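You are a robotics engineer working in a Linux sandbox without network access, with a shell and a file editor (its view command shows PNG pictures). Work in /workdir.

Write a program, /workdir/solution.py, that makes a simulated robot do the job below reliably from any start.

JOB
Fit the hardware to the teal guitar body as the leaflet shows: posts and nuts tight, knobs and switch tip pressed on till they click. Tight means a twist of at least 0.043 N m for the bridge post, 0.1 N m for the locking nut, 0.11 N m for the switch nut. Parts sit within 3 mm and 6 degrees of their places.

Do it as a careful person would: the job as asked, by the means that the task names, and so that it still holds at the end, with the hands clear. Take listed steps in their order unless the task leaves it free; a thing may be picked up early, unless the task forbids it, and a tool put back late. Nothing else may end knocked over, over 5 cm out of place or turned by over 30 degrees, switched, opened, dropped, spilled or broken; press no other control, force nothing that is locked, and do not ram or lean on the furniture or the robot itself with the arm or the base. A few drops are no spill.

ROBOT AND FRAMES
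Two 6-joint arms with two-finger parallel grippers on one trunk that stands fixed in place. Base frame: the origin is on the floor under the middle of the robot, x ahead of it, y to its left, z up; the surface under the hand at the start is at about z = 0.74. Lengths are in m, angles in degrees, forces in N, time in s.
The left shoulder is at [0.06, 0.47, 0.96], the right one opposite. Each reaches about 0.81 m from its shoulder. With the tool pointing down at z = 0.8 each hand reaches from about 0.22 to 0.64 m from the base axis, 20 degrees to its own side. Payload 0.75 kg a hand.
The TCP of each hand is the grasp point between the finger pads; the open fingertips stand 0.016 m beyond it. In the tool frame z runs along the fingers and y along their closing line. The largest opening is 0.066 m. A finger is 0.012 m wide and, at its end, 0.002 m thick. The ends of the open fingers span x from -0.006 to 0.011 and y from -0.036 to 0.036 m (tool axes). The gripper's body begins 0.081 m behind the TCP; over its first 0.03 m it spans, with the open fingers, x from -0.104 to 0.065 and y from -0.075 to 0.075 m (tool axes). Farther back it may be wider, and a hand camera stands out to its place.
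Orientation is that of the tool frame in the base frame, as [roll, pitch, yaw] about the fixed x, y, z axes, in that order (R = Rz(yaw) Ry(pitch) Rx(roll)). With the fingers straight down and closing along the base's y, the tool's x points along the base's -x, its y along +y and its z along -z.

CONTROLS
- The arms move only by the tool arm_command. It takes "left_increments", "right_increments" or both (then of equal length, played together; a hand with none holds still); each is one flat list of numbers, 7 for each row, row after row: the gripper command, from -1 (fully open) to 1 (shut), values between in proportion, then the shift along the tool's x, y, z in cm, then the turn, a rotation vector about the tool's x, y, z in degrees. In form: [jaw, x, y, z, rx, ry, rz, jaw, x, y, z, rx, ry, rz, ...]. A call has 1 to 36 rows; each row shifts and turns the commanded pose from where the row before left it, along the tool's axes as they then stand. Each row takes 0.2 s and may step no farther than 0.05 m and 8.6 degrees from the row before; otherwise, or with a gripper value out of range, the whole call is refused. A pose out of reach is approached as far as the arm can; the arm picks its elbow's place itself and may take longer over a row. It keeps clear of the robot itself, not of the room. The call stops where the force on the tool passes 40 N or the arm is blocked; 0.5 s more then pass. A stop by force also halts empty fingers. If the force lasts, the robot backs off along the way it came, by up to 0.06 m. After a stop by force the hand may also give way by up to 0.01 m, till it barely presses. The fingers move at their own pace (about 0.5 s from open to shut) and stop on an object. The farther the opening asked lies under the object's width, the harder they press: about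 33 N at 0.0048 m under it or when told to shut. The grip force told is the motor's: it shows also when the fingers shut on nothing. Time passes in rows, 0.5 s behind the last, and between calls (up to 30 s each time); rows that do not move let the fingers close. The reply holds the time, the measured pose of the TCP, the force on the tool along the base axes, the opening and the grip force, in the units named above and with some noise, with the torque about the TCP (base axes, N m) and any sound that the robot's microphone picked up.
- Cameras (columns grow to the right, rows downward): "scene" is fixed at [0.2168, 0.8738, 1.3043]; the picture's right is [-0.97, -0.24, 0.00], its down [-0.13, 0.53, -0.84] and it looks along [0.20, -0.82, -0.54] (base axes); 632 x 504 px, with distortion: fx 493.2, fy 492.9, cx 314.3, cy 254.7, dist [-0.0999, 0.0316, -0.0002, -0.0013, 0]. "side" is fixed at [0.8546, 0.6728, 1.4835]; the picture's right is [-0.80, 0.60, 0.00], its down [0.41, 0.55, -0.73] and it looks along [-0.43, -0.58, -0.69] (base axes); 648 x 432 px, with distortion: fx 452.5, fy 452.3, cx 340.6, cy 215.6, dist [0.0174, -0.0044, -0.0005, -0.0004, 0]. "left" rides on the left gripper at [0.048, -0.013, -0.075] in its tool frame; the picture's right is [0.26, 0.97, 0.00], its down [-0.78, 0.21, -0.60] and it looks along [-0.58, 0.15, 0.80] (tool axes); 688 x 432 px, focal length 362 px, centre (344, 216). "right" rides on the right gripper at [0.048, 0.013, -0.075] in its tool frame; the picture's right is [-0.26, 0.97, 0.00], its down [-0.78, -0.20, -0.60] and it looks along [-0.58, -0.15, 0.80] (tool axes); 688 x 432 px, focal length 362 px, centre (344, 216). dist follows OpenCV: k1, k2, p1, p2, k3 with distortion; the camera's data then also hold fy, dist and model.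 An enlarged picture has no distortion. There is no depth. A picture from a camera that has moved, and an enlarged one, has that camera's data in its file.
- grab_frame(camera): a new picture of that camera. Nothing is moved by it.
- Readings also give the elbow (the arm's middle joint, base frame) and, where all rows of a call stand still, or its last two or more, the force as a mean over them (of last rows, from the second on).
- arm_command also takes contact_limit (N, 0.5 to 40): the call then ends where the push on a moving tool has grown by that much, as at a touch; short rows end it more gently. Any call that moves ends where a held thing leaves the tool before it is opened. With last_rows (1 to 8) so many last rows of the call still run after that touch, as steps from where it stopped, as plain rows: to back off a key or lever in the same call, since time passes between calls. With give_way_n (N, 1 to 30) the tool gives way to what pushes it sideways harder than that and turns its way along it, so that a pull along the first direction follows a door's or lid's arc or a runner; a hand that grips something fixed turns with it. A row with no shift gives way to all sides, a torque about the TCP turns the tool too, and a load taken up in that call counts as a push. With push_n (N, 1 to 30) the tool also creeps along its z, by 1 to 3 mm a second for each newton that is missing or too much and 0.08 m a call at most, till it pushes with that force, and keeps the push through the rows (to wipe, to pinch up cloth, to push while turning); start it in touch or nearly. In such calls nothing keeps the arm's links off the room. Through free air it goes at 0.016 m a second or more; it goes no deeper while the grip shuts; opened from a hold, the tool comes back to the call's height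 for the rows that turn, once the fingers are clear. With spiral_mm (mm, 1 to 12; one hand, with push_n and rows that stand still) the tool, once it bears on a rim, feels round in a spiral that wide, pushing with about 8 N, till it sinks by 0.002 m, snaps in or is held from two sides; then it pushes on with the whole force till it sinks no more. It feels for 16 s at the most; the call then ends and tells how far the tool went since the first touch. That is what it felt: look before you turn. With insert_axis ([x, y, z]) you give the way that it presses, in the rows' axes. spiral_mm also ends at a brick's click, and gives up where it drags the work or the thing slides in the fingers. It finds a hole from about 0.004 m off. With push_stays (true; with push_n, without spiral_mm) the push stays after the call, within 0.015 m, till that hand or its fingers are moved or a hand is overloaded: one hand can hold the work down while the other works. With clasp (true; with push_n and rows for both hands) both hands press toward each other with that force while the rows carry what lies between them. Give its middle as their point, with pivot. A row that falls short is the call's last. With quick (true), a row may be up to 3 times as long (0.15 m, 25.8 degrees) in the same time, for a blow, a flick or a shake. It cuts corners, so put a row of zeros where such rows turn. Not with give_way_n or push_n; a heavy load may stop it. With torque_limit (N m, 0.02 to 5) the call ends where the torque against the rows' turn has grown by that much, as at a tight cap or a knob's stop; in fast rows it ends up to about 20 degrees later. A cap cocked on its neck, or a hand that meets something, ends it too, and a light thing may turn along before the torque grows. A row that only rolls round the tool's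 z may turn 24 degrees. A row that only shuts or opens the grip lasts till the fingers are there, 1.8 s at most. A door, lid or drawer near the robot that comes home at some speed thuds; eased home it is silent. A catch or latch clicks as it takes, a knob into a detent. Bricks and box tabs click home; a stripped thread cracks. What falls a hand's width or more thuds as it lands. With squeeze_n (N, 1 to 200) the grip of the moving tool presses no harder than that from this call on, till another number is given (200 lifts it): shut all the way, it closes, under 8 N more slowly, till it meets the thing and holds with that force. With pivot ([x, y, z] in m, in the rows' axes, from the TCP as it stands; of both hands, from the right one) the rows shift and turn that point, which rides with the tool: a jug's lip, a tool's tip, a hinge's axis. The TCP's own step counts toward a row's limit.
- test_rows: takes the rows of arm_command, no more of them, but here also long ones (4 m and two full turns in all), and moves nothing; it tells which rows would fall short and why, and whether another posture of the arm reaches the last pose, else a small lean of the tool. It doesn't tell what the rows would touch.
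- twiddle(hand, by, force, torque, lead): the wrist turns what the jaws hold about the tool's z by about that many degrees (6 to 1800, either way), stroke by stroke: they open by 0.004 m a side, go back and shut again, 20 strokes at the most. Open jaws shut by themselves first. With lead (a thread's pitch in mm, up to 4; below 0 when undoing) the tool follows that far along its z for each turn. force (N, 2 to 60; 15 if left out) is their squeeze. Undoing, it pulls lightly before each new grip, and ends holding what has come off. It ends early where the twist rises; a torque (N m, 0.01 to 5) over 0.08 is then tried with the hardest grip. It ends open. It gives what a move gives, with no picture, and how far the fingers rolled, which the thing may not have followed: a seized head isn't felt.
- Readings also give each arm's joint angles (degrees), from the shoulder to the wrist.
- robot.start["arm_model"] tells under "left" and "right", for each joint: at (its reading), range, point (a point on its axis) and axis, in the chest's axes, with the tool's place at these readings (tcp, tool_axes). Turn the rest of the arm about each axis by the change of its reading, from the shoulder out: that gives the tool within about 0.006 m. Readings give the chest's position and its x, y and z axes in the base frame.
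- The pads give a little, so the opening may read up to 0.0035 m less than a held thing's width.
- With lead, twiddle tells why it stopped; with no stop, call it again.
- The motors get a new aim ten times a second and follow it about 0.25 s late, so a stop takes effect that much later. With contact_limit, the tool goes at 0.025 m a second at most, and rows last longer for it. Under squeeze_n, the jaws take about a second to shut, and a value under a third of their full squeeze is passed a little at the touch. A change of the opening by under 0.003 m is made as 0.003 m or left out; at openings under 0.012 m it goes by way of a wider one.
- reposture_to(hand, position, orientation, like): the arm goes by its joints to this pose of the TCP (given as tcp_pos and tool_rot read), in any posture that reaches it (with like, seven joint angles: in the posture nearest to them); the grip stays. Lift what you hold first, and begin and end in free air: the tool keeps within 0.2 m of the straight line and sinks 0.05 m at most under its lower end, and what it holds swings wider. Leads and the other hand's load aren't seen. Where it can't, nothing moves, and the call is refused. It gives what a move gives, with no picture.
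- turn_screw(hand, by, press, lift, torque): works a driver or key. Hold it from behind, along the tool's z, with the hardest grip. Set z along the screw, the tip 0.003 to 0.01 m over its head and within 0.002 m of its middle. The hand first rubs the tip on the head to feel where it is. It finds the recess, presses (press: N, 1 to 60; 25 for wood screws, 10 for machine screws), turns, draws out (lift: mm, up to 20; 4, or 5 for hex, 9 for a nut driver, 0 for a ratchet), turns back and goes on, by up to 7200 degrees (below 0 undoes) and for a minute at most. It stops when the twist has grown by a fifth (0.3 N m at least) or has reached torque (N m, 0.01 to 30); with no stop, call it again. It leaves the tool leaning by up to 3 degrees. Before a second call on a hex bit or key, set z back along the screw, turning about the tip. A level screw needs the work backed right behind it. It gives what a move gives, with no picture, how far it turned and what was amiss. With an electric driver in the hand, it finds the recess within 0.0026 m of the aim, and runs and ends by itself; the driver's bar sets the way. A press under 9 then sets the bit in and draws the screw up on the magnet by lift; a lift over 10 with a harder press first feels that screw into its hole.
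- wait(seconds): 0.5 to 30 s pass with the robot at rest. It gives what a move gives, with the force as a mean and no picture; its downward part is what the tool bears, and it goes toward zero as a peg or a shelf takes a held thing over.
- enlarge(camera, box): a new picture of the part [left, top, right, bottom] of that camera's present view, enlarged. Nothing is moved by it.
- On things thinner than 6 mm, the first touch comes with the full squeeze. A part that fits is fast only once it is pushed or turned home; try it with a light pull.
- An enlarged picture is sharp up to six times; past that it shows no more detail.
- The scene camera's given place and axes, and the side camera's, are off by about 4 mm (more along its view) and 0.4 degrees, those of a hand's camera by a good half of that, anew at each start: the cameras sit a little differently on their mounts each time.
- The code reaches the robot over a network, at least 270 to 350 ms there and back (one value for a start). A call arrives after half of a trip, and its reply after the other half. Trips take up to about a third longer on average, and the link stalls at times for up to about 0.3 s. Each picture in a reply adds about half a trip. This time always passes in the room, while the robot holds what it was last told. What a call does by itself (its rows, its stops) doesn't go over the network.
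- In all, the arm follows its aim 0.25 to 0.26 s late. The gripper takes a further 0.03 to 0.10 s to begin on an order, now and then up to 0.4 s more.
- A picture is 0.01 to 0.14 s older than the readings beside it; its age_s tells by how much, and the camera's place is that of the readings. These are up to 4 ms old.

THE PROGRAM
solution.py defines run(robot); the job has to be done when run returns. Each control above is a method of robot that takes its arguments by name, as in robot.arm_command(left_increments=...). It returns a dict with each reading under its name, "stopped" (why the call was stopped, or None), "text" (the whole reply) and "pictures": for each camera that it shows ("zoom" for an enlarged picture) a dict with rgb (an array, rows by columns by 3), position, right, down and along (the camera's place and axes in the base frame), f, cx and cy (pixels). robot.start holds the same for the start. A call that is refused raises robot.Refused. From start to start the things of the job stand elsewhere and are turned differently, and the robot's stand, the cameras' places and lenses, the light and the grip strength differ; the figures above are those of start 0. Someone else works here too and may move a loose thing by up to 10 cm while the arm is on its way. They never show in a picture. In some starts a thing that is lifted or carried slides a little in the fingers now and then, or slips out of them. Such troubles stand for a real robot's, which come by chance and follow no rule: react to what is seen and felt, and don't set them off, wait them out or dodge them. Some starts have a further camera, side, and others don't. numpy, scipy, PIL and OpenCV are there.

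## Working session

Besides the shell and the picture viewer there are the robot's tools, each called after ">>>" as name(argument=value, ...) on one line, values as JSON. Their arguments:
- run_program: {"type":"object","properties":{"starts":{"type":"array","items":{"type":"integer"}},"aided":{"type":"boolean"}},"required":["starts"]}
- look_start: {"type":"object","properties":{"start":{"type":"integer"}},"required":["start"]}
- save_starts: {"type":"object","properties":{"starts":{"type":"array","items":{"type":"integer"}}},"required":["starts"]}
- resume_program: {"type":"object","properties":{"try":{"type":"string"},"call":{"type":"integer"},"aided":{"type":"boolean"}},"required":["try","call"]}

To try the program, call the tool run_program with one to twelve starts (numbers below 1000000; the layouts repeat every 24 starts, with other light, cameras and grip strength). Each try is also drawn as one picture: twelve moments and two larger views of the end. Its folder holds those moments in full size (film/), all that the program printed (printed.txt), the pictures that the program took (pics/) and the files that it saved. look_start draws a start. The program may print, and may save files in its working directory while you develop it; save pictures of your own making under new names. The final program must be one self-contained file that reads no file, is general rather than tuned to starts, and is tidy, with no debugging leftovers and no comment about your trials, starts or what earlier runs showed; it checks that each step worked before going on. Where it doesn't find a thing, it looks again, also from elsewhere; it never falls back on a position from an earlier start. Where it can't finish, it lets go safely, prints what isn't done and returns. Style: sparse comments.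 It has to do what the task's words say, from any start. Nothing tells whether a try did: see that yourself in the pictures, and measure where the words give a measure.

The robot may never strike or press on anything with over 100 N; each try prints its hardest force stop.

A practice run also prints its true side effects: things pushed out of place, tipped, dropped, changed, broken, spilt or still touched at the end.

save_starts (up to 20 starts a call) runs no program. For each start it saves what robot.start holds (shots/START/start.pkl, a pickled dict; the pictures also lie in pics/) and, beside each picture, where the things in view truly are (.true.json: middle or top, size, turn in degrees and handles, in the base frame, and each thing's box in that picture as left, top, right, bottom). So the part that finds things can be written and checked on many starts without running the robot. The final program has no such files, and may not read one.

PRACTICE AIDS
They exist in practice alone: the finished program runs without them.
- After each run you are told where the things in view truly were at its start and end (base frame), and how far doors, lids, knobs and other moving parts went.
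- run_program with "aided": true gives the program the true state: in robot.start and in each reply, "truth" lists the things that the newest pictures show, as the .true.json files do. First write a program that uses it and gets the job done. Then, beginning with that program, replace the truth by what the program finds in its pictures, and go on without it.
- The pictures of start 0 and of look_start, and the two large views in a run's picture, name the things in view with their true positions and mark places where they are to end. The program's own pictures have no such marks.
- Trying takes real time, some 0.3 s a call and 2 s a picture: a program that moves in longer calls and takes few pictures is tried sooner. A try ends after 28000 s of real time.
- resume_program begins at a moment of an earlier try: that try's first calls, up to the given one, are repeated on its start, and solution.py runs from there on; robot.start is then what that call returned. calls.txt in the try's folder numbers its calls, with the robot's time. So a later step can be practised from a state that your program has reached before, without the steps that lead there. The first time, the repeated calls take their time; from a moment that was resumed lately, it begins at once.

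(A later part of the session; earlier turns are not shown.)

View /workdir/pics/t.png

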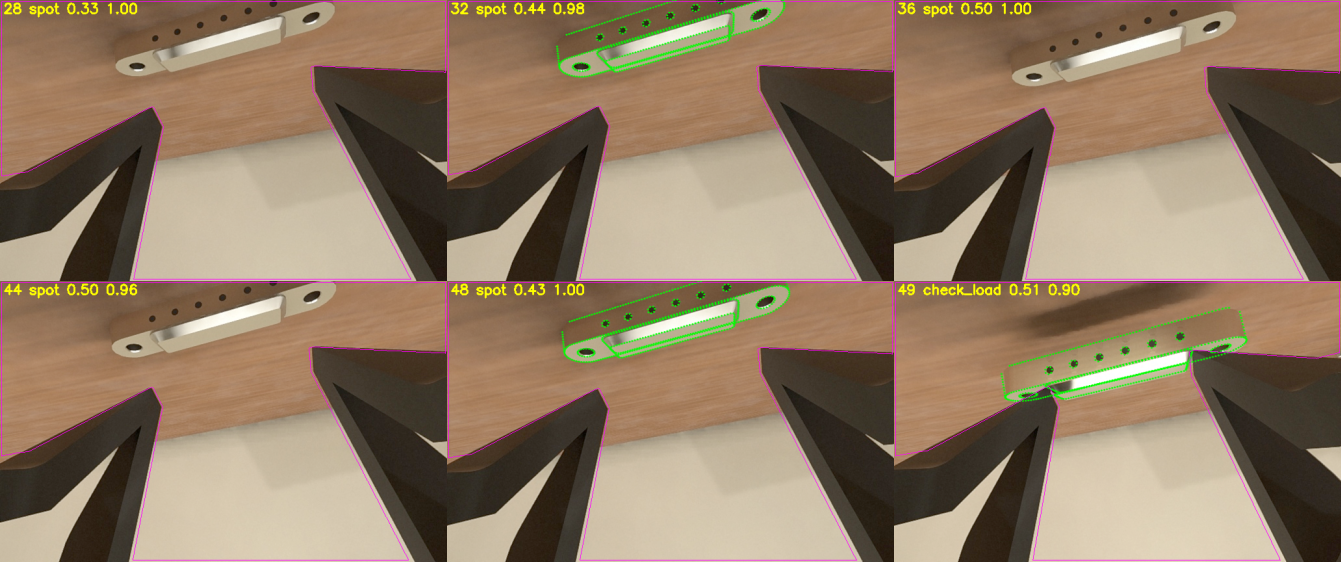

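```bash
cd /workdir; wc -l src/*.py; cat src/p1_core.py src/p2_vision.py
```

```text
   420 src/p1_core.py
   263 src/p2_vision.py
   100 src/p3_models.py
   161 src/p4_calibrate.py
   219 src/p5_world.py
   136 src/p6_motion.py
   308 src/p7_find.py
   247 src/p8_plan.py
   381 src/p9_skills.py
   152 src/pA_job.py
  2387 total
"""Fits the hardware to the teal guitar body in the order of the leaflet."""
import itertools

import cv2
import numpy as np
from scipy.sparse import coo_matrix
from scipy.sparse.csgraph import connected_components
from scipy.spatial.distance import cdist
from scipy.spatial.transform import Rotation

MM = 0.001
UP = np.array([0., 0., 1.])
JOINTS = [0, 1, 3, 4, 5, 6]
WIDE = 0.066
BENCH = 0.74
rad, deg, norm = np.radians, np.degrees, np.linalg.norm


class Trouble(Exception):
    """A step did not work and may be tried again."""


def require(condition, complaint):
    if not condition:
        raise Trouble(complaint)


# ---------------------------------------------------------------- geometry

def unit(v):
    v = np.asarray(v, float)
    return v / np.maximum(norm(v, axis=-1, keepdims=True), 1e-12)


def turn(v):
    return Rotation.from_rotvec(v).as_matrix()


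def rotvec(R):
    return Rotation.from_matrix(R).as_rotvec()


def about(k, angle):
    c, s = np.cos(angle), np.sin(angle)
    i, j = (k + 1) % 3, (k + 2) % 3
    R = np.zeros(np.shape(angle) + (3, 3))
    R[..., k, k], R[..., i, i], R[..., j, j], R[..., j, i], R[..., i, j] = 1, c, c, s, -s
    return R


def flip(R):
    return np.swapaxes(R, -1, -2)


def apply(R, v):
    return (R @ np.asarray(v, float)[..., None])[..., 0]


def square(M):
    U, _, V = np.linalg.svd(M)
    return U @ V


def heading(a):
    return about(2, rad(a))[..., 0]


def bearing(v):
    return deg(np.arctan2(v[..., 1], v[..., 0]))


def wrap(a):
    return (a + 180) % 360 - 180


def angle_between(a, b):
    return deg(np.arccos(np.clip(np.sum(unit(a) * unit(b), -1), -1, 1)))


def hand_axes(yaw=0., lean=0., roll=0.):
    """Fingers down and swung forward by lean, the camera looking toward the bearing yaw."""
    return about(2, rad(yaw)) @ about(0, rad(roll)) @ about(1, rad(180 - np.asarray(lean, float)))


class Pose:
    def __init__(self, p=(0, 0, 0), R=np.eye(3)):
        self.p, self.R = np.array(p, float), np.array(R, float)

    def __matmul__(self, other):
        if isinstance(other, Pose):
            return Pose(self.p + apply(self.R, other.p), self.R @ other.R)
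        return self.p + apply(self.R, other)

    def __add__(self, shift):
        return Pose(self.p + shift, self.R)

    def __getitem__(self, i):
        shape = np.broadcast_shapes(self.p.shape[:-1], self.R.shape[:-2])
        return Pose(np.broadcast_to(self.p, shape + (3,))[i], np.broadcast_to(self.R, shape + (3, 3))[i])

    @property
    def inv(self):
        return Pose(-apply(flip(self.R), self.p), flip(self.R))

    @property
    def axis(self):
        return self.R[..., 2]

    def turned(self, R, point):
        return Pose(point + apply(R, self.p - point), R @ self.R)


# ---------------------------------------------------------------- pictures

def gradients(rgb):
    gx, gy = (cv2.Sobel(rgb, cv2.CV_32F, *d, scale=1 / 8) for d in ((1, 0), (0, 1)))
    return np.dstack([cv2.transform(a * b, np.full((1, 3), 1 / 3)) for a, b in ((gx, gx), (gx, gy), (gy, gy))])


class Picture:
    copies = {}

    def __init__(self, rgb, f, centre, pose):
        self.rgb, self.f, self.c, self.pose = rgb, f, np.array(centre, float), pose
        self.fingers, self.levels = [], {}

    def project(self, X):
        c = (np.asarray(X) - self.pose.p) @ self.pose.R
        return c[..., :2] / np.maximum(c[..., 2:], 1e-4) * self.f + self.c

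    def ray(self, uv):
        uv = (np.asarray(uv, float) - self.c) / self.f
        return np.concatenate([uv, np.ones_like(uv[..., :1])], -1) @ self.pose.R.T

    def on_level(self, uv, z):
        d = self.ray(uv)
        return self.pose.p + d * (z - self.pose.p[2]) / np.minimum(d[..., 2:], -1e-3)

    def grain(self, X):
        """Size of a pixel at X."""
        return max((X - self.pose.p) @ self.pose.axis, 0.02) / self.f

    def free(self):
        """Mask of what the fingers leave in view."""
        if 'free' not in self.levels:
            mask = np.zeros(self.rgb.shape[:2], np.uint8)
            mask[2:-2, 2:-2] = 1
            for corners in self.fingers:
                uv = np.clip(corners[:, :2] / np.maximum(corners[:, 2:], 5 * MM) * self.f + self.c, -3e4, 3e4)
                cv2.fillConvexPoly(mask, cv2.convexHull(uv.astype(np.int32)), 0)
            self.levels['free'] = mask
        return self.levels['free']

    def sees(self, X):
        uv = np.round(self.project(X)).astype(int)
        h, w = self.rgb.shape[:2]
        return self.free()[np.clip(uv[..., 1], 0, h - 1), np.clip(uv[..., 0], 0, w - 1)] > 0

    def shrunk(self, factor):
        """A smaller copy that carries its colour gradients; the latest copies are kept."""
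        key = self, max(0, int(round(2 * np.log2(factor))))
        small = self.copies.pop(key, None)
        if small is None:
            s = 2 ** (-key[1] / 2)
            whole = max(1, int(0.5 / s))
            rows, columns = np.array(self.rgb.shape[:2]) // whole
            coarse = cv2.resize(self.rgb[:rows * whole, :columns * whole].astype(np.float32), (columns, rows), interpolation=cv2.INTER_AREA)
            blurred, shift = cv2.GaussianBlur(coarse, (0, 0), 0.8 / s / whole), s * (whole - 1) / 2
            frame, size = np.array([[s * whole, 0, shift], [0, s * whole, shift]]), (int(self.rgb.shape[1] * s), int(self.rgb.shape[0] * s))
            small = Picture(cv2.warpAffine(blurred, frame, size, borderMode=cv2.BORDER_REPLICATE), self.f * s, self.c * s, None)
            small.fingers, small.tensor = self.fingers, gradients(small.rgb)
            while sum(p.rgb.size for p in self.copies.values()) > 3e6 or len(self.copies) > 60:
                del self.copies[next(iter(self.copies))]
        small.pose, self.copies[key] = self.pose, small
        return small


# ---------------------------------------------------------------- arms

class Arm:
    LOW = rad([-120, -60, 22, -140, 12, -169])
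    HIGH = rad([120, 70.5, 150, 140, 122, 169])
    STIFFNESS = np.array([245, 245, 245, 120, 140, 10])

    def __init__(self, bot, side):
        self.bot, self.side, self.sign = bot, side, 1 if side == 'right' else -1
        start = bot.robot.start
        model = start['arm_model'][side]
        points, q = np.array(model['point']), rad(model['at'])[JOINTS]
        self.shoulder = points[1] + start['chest position']
        upper = points[3] - points[1]
        self.links = norm(upper), norm(points[5] - points[3]), norm(model['tcp'] - points[5])
        self.crank = np.arctan2(upper @ heading(deg(self.sign * q[0])), upper[2]) - q[1]
        tool = Pose(np.add(model['tcp'], start['chest position']), square(np.array(model['tool_axes']).T))
        self.lens = tool.inv @ camera_pose(start['pictures'][side])
        self.offset, self.mount = np.zeros(6), np.zeros(6)
        self.jaw, self.held = -1., None
        self.read(start)
        self.aim, self.bias = self.q.copy(), np.zeros((2, 6))

    def skeleton(self, q):
        swing = about(2, self.sign * q[..., 0])
        elbow = self.shoulder + self.links[0] * (swing @ about(1, q[..., 1] + self.crank))[..., 2]
        R = swing @ about(1, q[..., 1] + q[..., 2])
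        wrist = elbow + self.links[1] * R[..., 2]
        R = R @ about(2, self.sign * q[..., 3]) @ about(1, q[..., 4]) @ about(2, self.sign * q[..., 5])
        return elbow, wrist, Pose(wrist + self.links[2] * R[..., 2], R)

    def forward(self, q):
        return self.skeleton(np.asarray(q))[2]

    def inverse(self, pose):
        a, b, c = self.links
        w = pose.p - c * pose.axis - self.shoulder
        swing, d = np.arctan2(w[..., 1], w[..., 0]), norm(w, axis=-1)
        bend = np.arccos(np.clip((d * d - a * a - b * b) / (2 * a * b), -1, 1))
        lift = np.arccos(w[..., 2] / d) - np.arctan2(b * np.sin(bend), a + b * np.cos(bend))
        M = flip(about(2, swing) @ about(1, lift + bend)) @ pose.R
        return np.stack([self.sign * swing, lift - self.crank, bend + self.crank,
                         self.sign * np.arctan2(M[..., 1, 2], M[..., 0, 2]), np.arccos(np.clip(M[..., 2, 2], -1, 1)),
                         self.sign * np.arctan2(M[..., 2, 1], -M[..., 2, 0])], -1)

    def tool(self, q=None):
        """Where the tool truly is at these readings."""
        return self.forward((self.q if q is None else q) + self.offset)

    def solve(self, pose):
        return self.inverse(pose) - self.offset

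    def reach(self, pose):
        """Like solve, but leans the tool about its fingertips by as much as keeps the elbow bent."""
        a, b, c = self.links
        for _ in range(3):
            wrist = pose.p - c * pose.axis - self.shoulder
            hinge = np.cross(pose.axis, unit(wrist))
            excess = norm(wrist, axis=-1, keepdims=True) - norm([a + b * np.cos(rad(26) - self.crank), b * np.sin(rad(26) - self.crank)])
            pose = pose.turned(turn(unit(hinge) * np.clip(excess / (c + PAD[2]), 0, 0.1)), pose @ PAD)
        return np.clip(self.solve(pose), self.LOW - rad(4), self.HIGH - rad(1))

    def room(self, q):
        """Degrees to the nearest joint limit, or about so many to where the wrist would meet the trunk."""
        reach = self.links[0] * np.sin(q[..., 1:2] + self.crank) + self.links[1] * np.sin(q[..., 1:2] + q[..., 2:3])
        wrist = self.shoulder + reach * heading(deg(self.sign * q[..., 0]))
        return np.minimum(deg(np.minimum(q - self.LOW, self.HIGH - q).min(-1)), 500 * (norm(wrist[..., :2], axis=-1) - 0.18))

    def eye(self):
        return Pose(self.lens.p + self.mount[:3], turn(self.mount[3:]) @ self.lens.R)

    def jacobian(self, q):
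        here, there = self.forward(q), self.forward(q + 1e-5 * np.eye(6))
        return np.c_[there.p - here.p, rotvec(there.R @ here.R.T)].T / 1e-5

    def leverage(self, q, point):
        """How each joint moves a point of the tool."""
        J = self.jacobian(q + self.offset)
        return J[:3] + np.cross(J[3:].T, self.tool(q).R @ point).T

    def read(self, reply):
        s = self.side
        q = rad(reply[s + '_joint angles'])[JOINTS]
        pose = self.forward(q)
        seen = Rotation.from_euler('xyz', reply[s + '_tool_rot'], degrees=True).as_matrix()
        weight = np.array([8, 8, 8, 1, 1, 1.])
        miss = np.r_[reply[s + '_tcp_pos'] - pose.p, rotvec(seen @ pose.R.T)]
        A = np.vstack([self.jacobian(q) * weight[:, None], np.eye(6)])
        self.q = q + np.linalg.lstsq(A, np.r_[miss * weight, np.zeros(6)], rcond=None)[0]
        self.opening, self.squeeze = reply[s + '_opening'], reply[s + '_grip_force']
        self.force = np.array(reply.get(s + '_mean force', reply[s + '_contact_force']))
        self.torque = np.array(reply[s + '_torque'])

    def rows(self, path):
        """Tool increments along a list of joint aims; a number in the list sets the jaw's opening."""
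        rows = []
        for q in path:
            if np.ndim(q) == 0:
                self.jaw = float(np.clip(1 - 2 * q / WIDE, -1, 1))
                continue
            n = 1
            while True:
                poses = self.forward(np.linspace(self.aim, q, n + 1))
                steps = poses[:-1].inv @ poses[1:]
                if norm(steps.p, axis=1).max() < (0.03 if self.held else 0.049) and deg(norm(rotvec(steps.R), axis=1)).max() < 8.5:
                    break
                n += 1
            rows += np.c_[np.full(n, self.jaw), steps.p * 100, deg(rotvec(steps.R))].tolist()
            self.aim = np.array(q)
        return rows

    def play(self, path, **options):
        rows = self.rows(path)
        for i in range(0, len(rows), 36):
            reply = self.bot.call('arm_command', **{self.side + '_increments': np.ravel(rows[i:i + 36]).tolist()}, **options)
            if reply['stopped'] or self.side + ' hand out of reach' in reply['text']:
                self.jaw = rows[i:i + 36][-1][0]
                self.reset()
                break
        return reply

    def relax(self):
        """Takes the aim back, so that it just holds the arm where it is."""
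        self.play([self.q + self.lags(self.q).mean(0)])

    def reset(self):
        """Like relax, by an absolute pose: the robot's aim drifts away from the sum of many increments."""
        self.bias = 0 * self.bias
        self.aim = self.q + self.lags(self.q).mean(0)
        pose = self.forward(self.aim)
        try:
            self.bot.call('reposture_to', hand=self.side, position=pose.p.tolist(), like=np.insert(deg(self.aim), 2, 0).tolist(),
                          orientation=Rotation.from_matrix(pose.R).as_euler('xyz', degrees=True).tolist())
        except self.bot.robot.Refused as refusal:
            print(refusal)

    def lags(self, q):
        """How far each joint's aim must lead to turn it down and to turn it up, for sag and friction."""
        reach = norm((self.skeleton(q)[1] - self.shoulder)[:2])
        sag = rad([0, -0.32 - 1.9 * reach, -0.55, 0, -0.12, 0])
        friction = rad([0.25, 0.42 + 0.85 * reach, 0.42, 0.14, 0.1, 0.33])
        return np.array([sag - friction, sag + friction]) + self.bias

    def strain(self):
        """How far the aim lies beyond the tool, more than sag and friction account for."""
        lead = self.aim - self.q
        return self.jacobian(self.q)[:3] @ (lead - np.clip(lead, *self.lags(self.q)))

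    def learn(self, before, gain):
        moved = np.array([self.q - before < -rad(0.08), self.q - before > rad(0.08)])
        miss = np.clip(self.aim - self.q - self.lags(self.q), -rad(0.5), rad(0.5)) * moved
        self.bias = self.bias + gain * (0.6 * miss + 0.4 * miss.sum(0))

    def move(self, goals, gain=0., rest=1, push=0.):
        """Goes through joint goals, aiming ahead of each and pushing straight down by push; a number among them sets the jaw's opening."""
        path, before, last, lead = [], self.q, self.q, self.aim - self.q
        for goal in goals:
            if np.ndim(goal):
                down, up = self.lags(goal)
                lead = np.where(abs(goal - last) < rad(0.03), np.clip(lead, down, up), np.where(goal > last, up, down))
                before, last, goal = last, goal, goal + lead - (push and push * self.leverage(goal, PAD)[2] / self.STIFFNESS)
            path.append(goal)
        reply = self.play(path + path[-1:] * rest)
        if not reply['stopped']:
            self.learn(self.q - (last - before) * 3, gain)
        return reply

    def nudge(self, point, shift, way, gain=0.5, give=1.5 * MM):
        """Shifts a point of the tool without turning the aim, which keeps the robot's own solver steady.

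        The three big joints are aimed through their dead bands; along way the point may miss by about give."""
        J = self.jacobian(self.aim)
        follow = np.vstack([np.eye(3), -np.linalg.solve(J[3:, 3:], J[3:, :3])])
< truncated lines 363-392 >
...v = np.clip(344 + 362 * c[0] / c[2], w, 688 - w), np.clip(216 + 362 * c[1] / c[2], h, 432 - h)
            box = [float(x) for x in (u - w, v - h, u + w, v + h)]
            data = self.bot.call('enlarge', camera=self.side, box=box)['pictures']['zoom']
        self.q = self.inverse(camera_pose(data) @ self.lens.inv)
        picture = Picture(data['rgb'], data['f'], (data['cx'] - 0.5, data['cy'] - 0.5), None)
        picture.arm, picture.q, picture.opening, picture.fingers = self, self.q.copy(), self.opening, self.masks(not at_load)
        return self.place_picture(picture)

    def place_picture(self, picture):
        picture.tool = self.tool(picture.q)
        picture.pose = picture.tool @ self.eye()
        return picture

    def masks(self, load=True):
        """Corners of what stands in the camera's view, in its frame."""
        return [self.eye().inv @ corners for corners in finger_hulls(self.opening) + self.load() * load]

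    def load(self):
        return [self.held.grip @ self.held.kind.shape.corners] if self.held else []


def camera_pose(data):
    return Pose(data['position'], square(np.array([data['right'], data['down'], data['along']]).T))


class Bot:
    def __init__(self, robot):
        self.robot, self.calls, self.clicks = robot, 0, 0
        self.left, self.right = self.arms = Arm(self, 'left'), Arm(self, 'right')

    def call(self, name, **arguments):
        reply = getattr(self.robot, name)(**arguments)
        self.calls += 1
        self.clicks += any(sound in reply.get('text', '').partition('heard')[2] for sound in ('snap', 'click'))
        if 'clock' in reply:
            for arm in self.arms:
                arm.read(reply)
        return reply

    def nearer(self, X):
        return min(self.arms, key=lambda arm: norm(X - arm.shoulder))


# ---------------------------------------------------------------- edge models

class Turned:
    """A solid of revolution, from its outline of (radius, height) in mm, walked with the inside on the left."""

    def __init__(self, outline, faint=()):
        self.outline = np.array(outline, float) * MM
        self.faint, self.cache = faint, {}
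        self.radius, self.height = self.outline.max(0)
        self.solid = np.zeros((600, 250), np.uint8)
        cv2.fillPoly(self.solid, [np.round(self.outline * 1e4 + [10, 100]).astype(np.int32)], 1)
        self.solid[:, :11] = self.solid[:, 11:12]
        self.solid = cv2.erode(self.solid, np.ones((3, 3), np.uint8))
        r, z = resample(self.outline, 0.7 * MM)[0].T
        self.cloud = np.vstack([circle(0, 0, z, r, 8 + int(9000 * r)) for r, z in zip(r, z)])
        self.corners = np.vstack([circle(0, 0, z, r, 12) for r, z in cv2.convexHull(np.float32(self.outline))[:, 0] if r > 0])

    def edges(self, eye, step):
        """Points and tangents of the creases and silhouettes that show from eye."""
        eye = eye - UP * self.height / 2
        key = tilt, far, step = 4 * round(deg(np.arctan2(np.hypot(*eye[:2]), eye[2])) / 4), round(np.log2(norm(eye))), step
        if key not in self.cache:
            self.cache[key] = self.trace(about(1, rad(tilt)) @ UP * 2. ** far + UP * self.height / 2, step)
        return self.cache[key] @ about(2, -np.arctan2(eye[1], eye[0]))

    def trace(self, eye, step):
        points, tangents = [], []
        for i, ((r, z), (r1, z1)) in enumerate(zip(self.outline, np.roll(self.outline, -1, 0))):
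            if r > 0 and i not in self.faint:
                a = np.linspace(0, 2 * np.pi, max(8, int(2 * np.pi * r / step)), endpoint=False)
                points.append(np.c_[r * np.cos(a), r * np.sin(a), np.full(len(a), z)])
                tangents.append(np.c_[-np.sin(a), np.cos(a), 0 * a])
            if z1 - z > 0.9 * MM and r > 0:
                c = (r + (r1 - r) / (z1 - z) * (eye[2] - z)) / max(norm(eye[:2]), 1e-6)
                n = max(1, int(np.hypot(r1 - r, z1 - z) / step))
                for side in (-1, 1) if abs(c) < 1 else ():
                    out = heading(bearing(eye) + side * deg(np.arccos(c)))
                    foot, along = out * r + UP * z, out * (r1 - r) + UP * (z1 - z)
                    points.append(foot + along * (np.arange(n)[:, None] + 0.5) / n)
                    tangents.append(np.tile(unit(along), (n, 1)))
        edges = np.array([np.vstack(points), np.vstack(tangents)])
        return edges[:, ~self.hides(edges[0], eye)]

    def hides(self, points, eye):
        march = np.r_[0.2, 0.4, 0.7, np.arange(1, 36, 0.7)] * MM
        X = points[:, None] + unit(eye - points)[:, None] * march[:, None]
        r = np.clip(np.hypot(X[..., 0], X[..., 1]) * 1e4 + 10.5, 0, 249).astype(int)
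        return self.solid[np.clip(X[..., 2] * 1e4 + 100.5, 0, 599).astype(int), r].any(1)


class Drawn:
    """Closed curves that show from above, in mm."""

    def __init__(self, *curves):
        self.curves, self.cache = curves, {}

    def edges(self, eye, step):
        if step not in self.cache:
            self.cache[step] = np.hstack([resample(np.array(c) * MM, step) for c in self.curves])
        return self.cache[step]


class Flat(Drawn):
    """A flat thing: its outline at the top, further tiers of its body, and other curves that show on it."""

    def __init__(self, outline, *marks, tiers=()):
        super().__init__(outline, *tiers, *marks)
        self.tops = [np.array(c) * MM for c in (outline, *tiers)]
        self.radius, self.height = norm(self.tops[0][:, :2], axis=1).max(), self.tops[-1][0, 2]
        self.cloud = np.vstack([filled(c) for c in self.tops])


class Plate(Flat):
    """A flat part as it shows from any side; a wall's far rim shows where it faces the eye by more than glance."""

    def __init__(self, outline, *marks, tiers=(), holes=(), windows=(), dots=(), glance=0.65):
        super().__init__(outline, *holes, *windows, *marks, tiers=tiers)
        self.faces = [(c, UP, i <= len(tiers)) for i, c in enumerate(self.curves)] + [(level(c, 0), -UP, False) for c in holes]
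        self.faces += [(level(c, 0), -UP, True) for c in (outline, *[w[::-1] for w in windows])]
        self.faces += [(c * (1, side, 1), (0, side, 0), False) for c in dots for side in (1, -1)]
        self.glance, self.rim, rim = glance, resample(self.tops[0], 0.7 * MM), resample(self.tops[0], 6 * MM)[0]
        self.cloud = np.vstack([self.cloud, filled(level(self.tops[0], 0)), *[level(self.rim[0], z) for z in np.arange(0, rim[0, 2], 0.7 * MM)]])
        self.corners = np.vstack([rim, level(rim, 0), *[resample(c, 6 * MM)[0] for c in self.tops[1:]]])

    def edges(self, eye, step):
        if step not in self.cache:
            found = [(*resample(np.array(c) * MM, step), face, wall) for c, face, wall in self.faces]
            self.cache[step] = np.hstack([(p, t, 0 * p + face, np.cross(t, UP) * wall) for p, t, face, wall in found])
        points, _, face, wall = edges = self.cache[step]
        view = unit(eye - points)
        seen = (np.sum(face * view, 1) > 0.3 * (face[:, 2] == 0)) | (np.sum(wall * view, 1) > self.glance)
        rim, view = self.rim[0], unit(eye - self.rim[0])
        facing = np.sum(self.rim[1][:, ::-1][:, 1:] * (1, -1) * view[:, :2], 1) > 0
        ends = rim[(facing != np.roll(facing, 1)) & (abs(view[:, 2]) < np.sqrt(1 - self.glance ** 2))]
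        upright = (ends * (1, 1, 0) + np.arange(step / 2, rim[0, 2], step)[:, None, None] * UP).reshape(-1, 3)
        return np.hstack([edges[:2, seen], (upright, 0 * upright + UP)])


class Group:
    """Shapes at their places, in mm."""

    def __init__(self, *members):
        self.members = [(shape, np.array(at, float) * MM) for shape, at in members]

    def edges(self, eye, step):
        found = []
        for shape, at in self.members:
            points, tangents = shape.edges(eye - at, step)
            edges = np.c_[points + at, tangents]
            for other, there in self.members:
                if isinstance(other, Turned) and there is not at and norm((there - at)[:2]) < 10 * MM:
                    edges = edges[~other.hides(edges[:, :3] - there, eye - there)]
            found.append(edges)
        return np.split(np.vstack(found), 2, 1)


class Above:
    """What shows of a shape above a height in mm."""

    def __init__(self, shape, z):
        self.shape, self.z = shape, z * MM

    def edges(self, eye, step):
        edges = np.array(self.shape.edges(eye, step))
        return edges[:, edges[0, :, 2] > self.z]


def resample(curve, step):
    """Evenly spaced points and tangents of a closed curve."""
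    closed = np.vstack([curve, curve[:1]])
    run = np.r_[0, np.cumsum(norm(np.diff(closed, axis=0), axis=1))]
    n = max(6, int(run[-1] / step))
    s = (np.arange(n) + 0.5) * run[-1] / n
    i = np.searchsorted(run, s) - 1
    along = unit(closed[i + 1] - closed[i])
    return closed[i] + along * (s - run[i])[:, None], along


def filled(curve, step=0.7 * MM):
    """Points that cover the inside of a level curve."""
    low = curve.min(0)
    cells = np.round((curve - low)[:, 1::-1] / step).astype(np.int32)
    inside = np.argwhere(cv2.fillPoly(np.zeros(cells.max(0)[::-1] + 1, np.uint8), [cells], 1))
    return low + np.c_[inside, 0 * inside[:, 0]] * step


def level(points, z):
    return np.c_[np.array(points, float)[:, :2], np.full(len(points), z)]


def circle(x, y, z, r, n=32):
    a = np.linspace(0, 2 * np.pi, n, endpoint=False)
    return np.c_[x + r * np.cos(a), y + r * np.sin(a), 0 * a + z]


def oblong(x, y, z, length, width, corner):
    a = rad(np.arange(4)[:, None] * 90 + np.linspace(0, 90, 9)).ravel()
    sx, sy = np.repeat([1, -1, -1, 1], 9), np.repeat([1, 1, -1, -1], 9)
    points = np.c_[x + sx * (length / 2 - corner) + corner * np.cos(a), y + sy * (width / 2 - corner) + corner * np.sin(a), 0 * a + z]
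    return points[norm(points - np.roll(points, 1, 0), axis=1) > 1e-6]


# ---------------------------------------------------------------- fitting

def edge_strength(tensor, nx, ny):
    across = tensor[..., 0] * nx * nx + 2 * tensor[..., 1] * nx * ny + tensor[..., 2] * ny * ny
    along = tensor[..., 0] + tensor[..., 2] - across
    return np.maximum(np.sqrt(np.maximum(across, 0)) - 1.5 * np.sqrt(np.maximum(along, 0)), 0)


def saturate(strength):
    return strength ** 2 / (strength ** 2 + 5.)


def outline_in(picture, shape, pose, step):
    """The model's edge points in the room and in the picture, with their normals there."""
    points, tangents = shape.edges(pose.inv @ picture.pose.p, step)
    X = pose @ points
    uv = picture.project(X)
    t = unit(picture.project(X + tangents @ pose.R.T * 1e-4) - uv)
    return X, uv, np.c_[t[:, 1], -t[:, 0]]


def probe(picture, shape, pose, slack, step, within=1.):
    """Seeks the nearest picture edge across each model edge; gives its distance and how well it matches."""
    small = picture.shrunk(slack / 1.6 / picture.grain(pose.p))
    X, uv, n = outline_in(small, shape, pose, step)
    seen = small.sees(X) & (norm(X - picture.pose.p, axis=1) < within)
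    X, uv, n = X[seen], uv[seen], n[seen]
    if len(X) < 6:
        return None
    grain = (X - small.pose.p) @ small.pose.axis / small.f
    spread = max(slack / np.median(grain), 0.7)
    offsets = np.linspace(-3, 3, 19) * spread
    taps = (uv[:, None] + n[:, None] * offsets[:, None]).astype(np.float32)
    s = edge_strength(cv2.remap(small.tensor, taps, None, cv2.INTER_LINEAR), n[:, :1], n[:, 1:])
    a, b, c = s[:, :-2], s[:, 1:-1], s[:, 2:]
    d = offsets[1:-1] + spread / 3 * np.clip(0.5 * (a - c) / np.minimum(a - 2 * b + c, -1e-6), -0.5, 0.5)
    match = saturate(b) * ((b >= a) & (b >= c)) * np.exp(-0.5 * (d / spread) ** 2)
    i = np.arange(len(X)), match.argmax(1)
    across = n @ small.pose.R[:, :2].T
    rays = X - small.pose.p
    slope = across - small.pose.axis * (np.sum(across * rays, 1) / (rays @ small.pose.axis))[:, None]
    return X, slope, d[i] * grain, match[i], seen.mean()


def freedom(*ways):
    """Rows of (shift, turn) that a fit may use, each scaled to one standard deviation."""
    return np.array([np.r_[way * size, 0, 0, 0] if kind == 'shift' else np.r_[0, 0, 0, way * rad(size)]
                     for kind, way, size in ((k, np.array(w, float), s) for k, w, s in ways)])


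def level_freedom(shift=0.01, height=0., yaw=0.):
    return freedom(('shift', (1, 0, 0), shift), ('shift', (0, 1, 0), shift), ('shift', UP, height), ('turn', UP, yaw))


def fit(pictures, shape, pose, ways, slacks=(0.8, 0.5, 0.3, 0.2, 0.15), step=0.6 * MM, pivot=None):
    """Refines a pose against the pictures; gives it with the share of its edges that match and that show."""
    start, x = pose, np.zeros(len(ways))
    pivot = start.p if pivot is None else pivot
    for slack in [*slacks, slacks[-1]]:
        found = [f for f in (probe(p, shape, pose, slack * MM, step) for p in pictures) if f]
        if not found:
            return start, 0., 0.
        X, slope, d, match = (np.concatenate([f[k] for f in found]) for k in range(4))
        A = np.c_[slope, np.cross(X - pivot - (x @ ways)[:3], slope)] @ ways.T
        dx = np.zeros(len(ways))
        for _ in range(3):
            w = match / (1 + ((d - A @ dx) / (0.6 * slack * MM)) ** 2) / (2 * slack * MM) ** 2
            dx = np.linalg.solve(A.T * w @ A + np.eye(len(ways)), A.T @ (w * d) - x)
        x += dx
        move = x @ ways
        pose = start.turned(turn(move[3:]), pivot) + move[:3]
    return pose, float(match.mean()), float(np.mean([f[4] for f in found]))


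def responses(small):
    """For twelve directions, how much more of an edge each pixel shows than its surroundings."""
    if 'responses' not in small.levels:
        maps = np.float32([saturate(edge_strength(small.tensor, np.cos(a), np.sin(a))) for a in np.arange(12) * np.pi / 12])
        maps = np.where(small.free() > 0, maps - cv2.blur(maps.mean(0), (7, 7)), np.float32(0.12))
        small.levels['responses'] = np.pad(maps, ((0, 0), (100, 100), (100, 100)), constant_values=0.05)
    return small.levels['responses']


def scores(small, uv, normals, r):
    """The summed response under these edge pixels, for each shift of up to r pixels."""
    windows = np.lib.stride_tricks.sliding_window_view(responses(small), (2 * r + 1,) * 2, (1, 2))
    u, v = np.clip(np.round(uv).astype(int) + 100 - r, 0, np.array(windows.shape[2:0:-1]) - 1).T
    return windows[np.round(np.arctan2(normals[:, 1], normals[:, 0]) * 12 / np.pi).astype(int) % 12, v, u].sum(0)


def slide(picture, shape, pose, reach, grain=0.45 * MM, step=1. * MM):
    """Slides the model's picture about by up to reach; gives the best score and the pose on the same level."""
    small = picture.shrunk(grain / picture.grain(pose.p))
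    X, uv, n = outline_in(small, shape, pose, step)
    r = int(min(reach / small.grain(pose.p), 48)) + 1
    _, best, _, at = cv2.minMaxLoc(scores(small, uv, n, r))
    middle = X.mean(0)
    moved = small.on_level(small.project(middle) + at - r, middle[2])
    return best / len(X), pose + (moved - middle)
```

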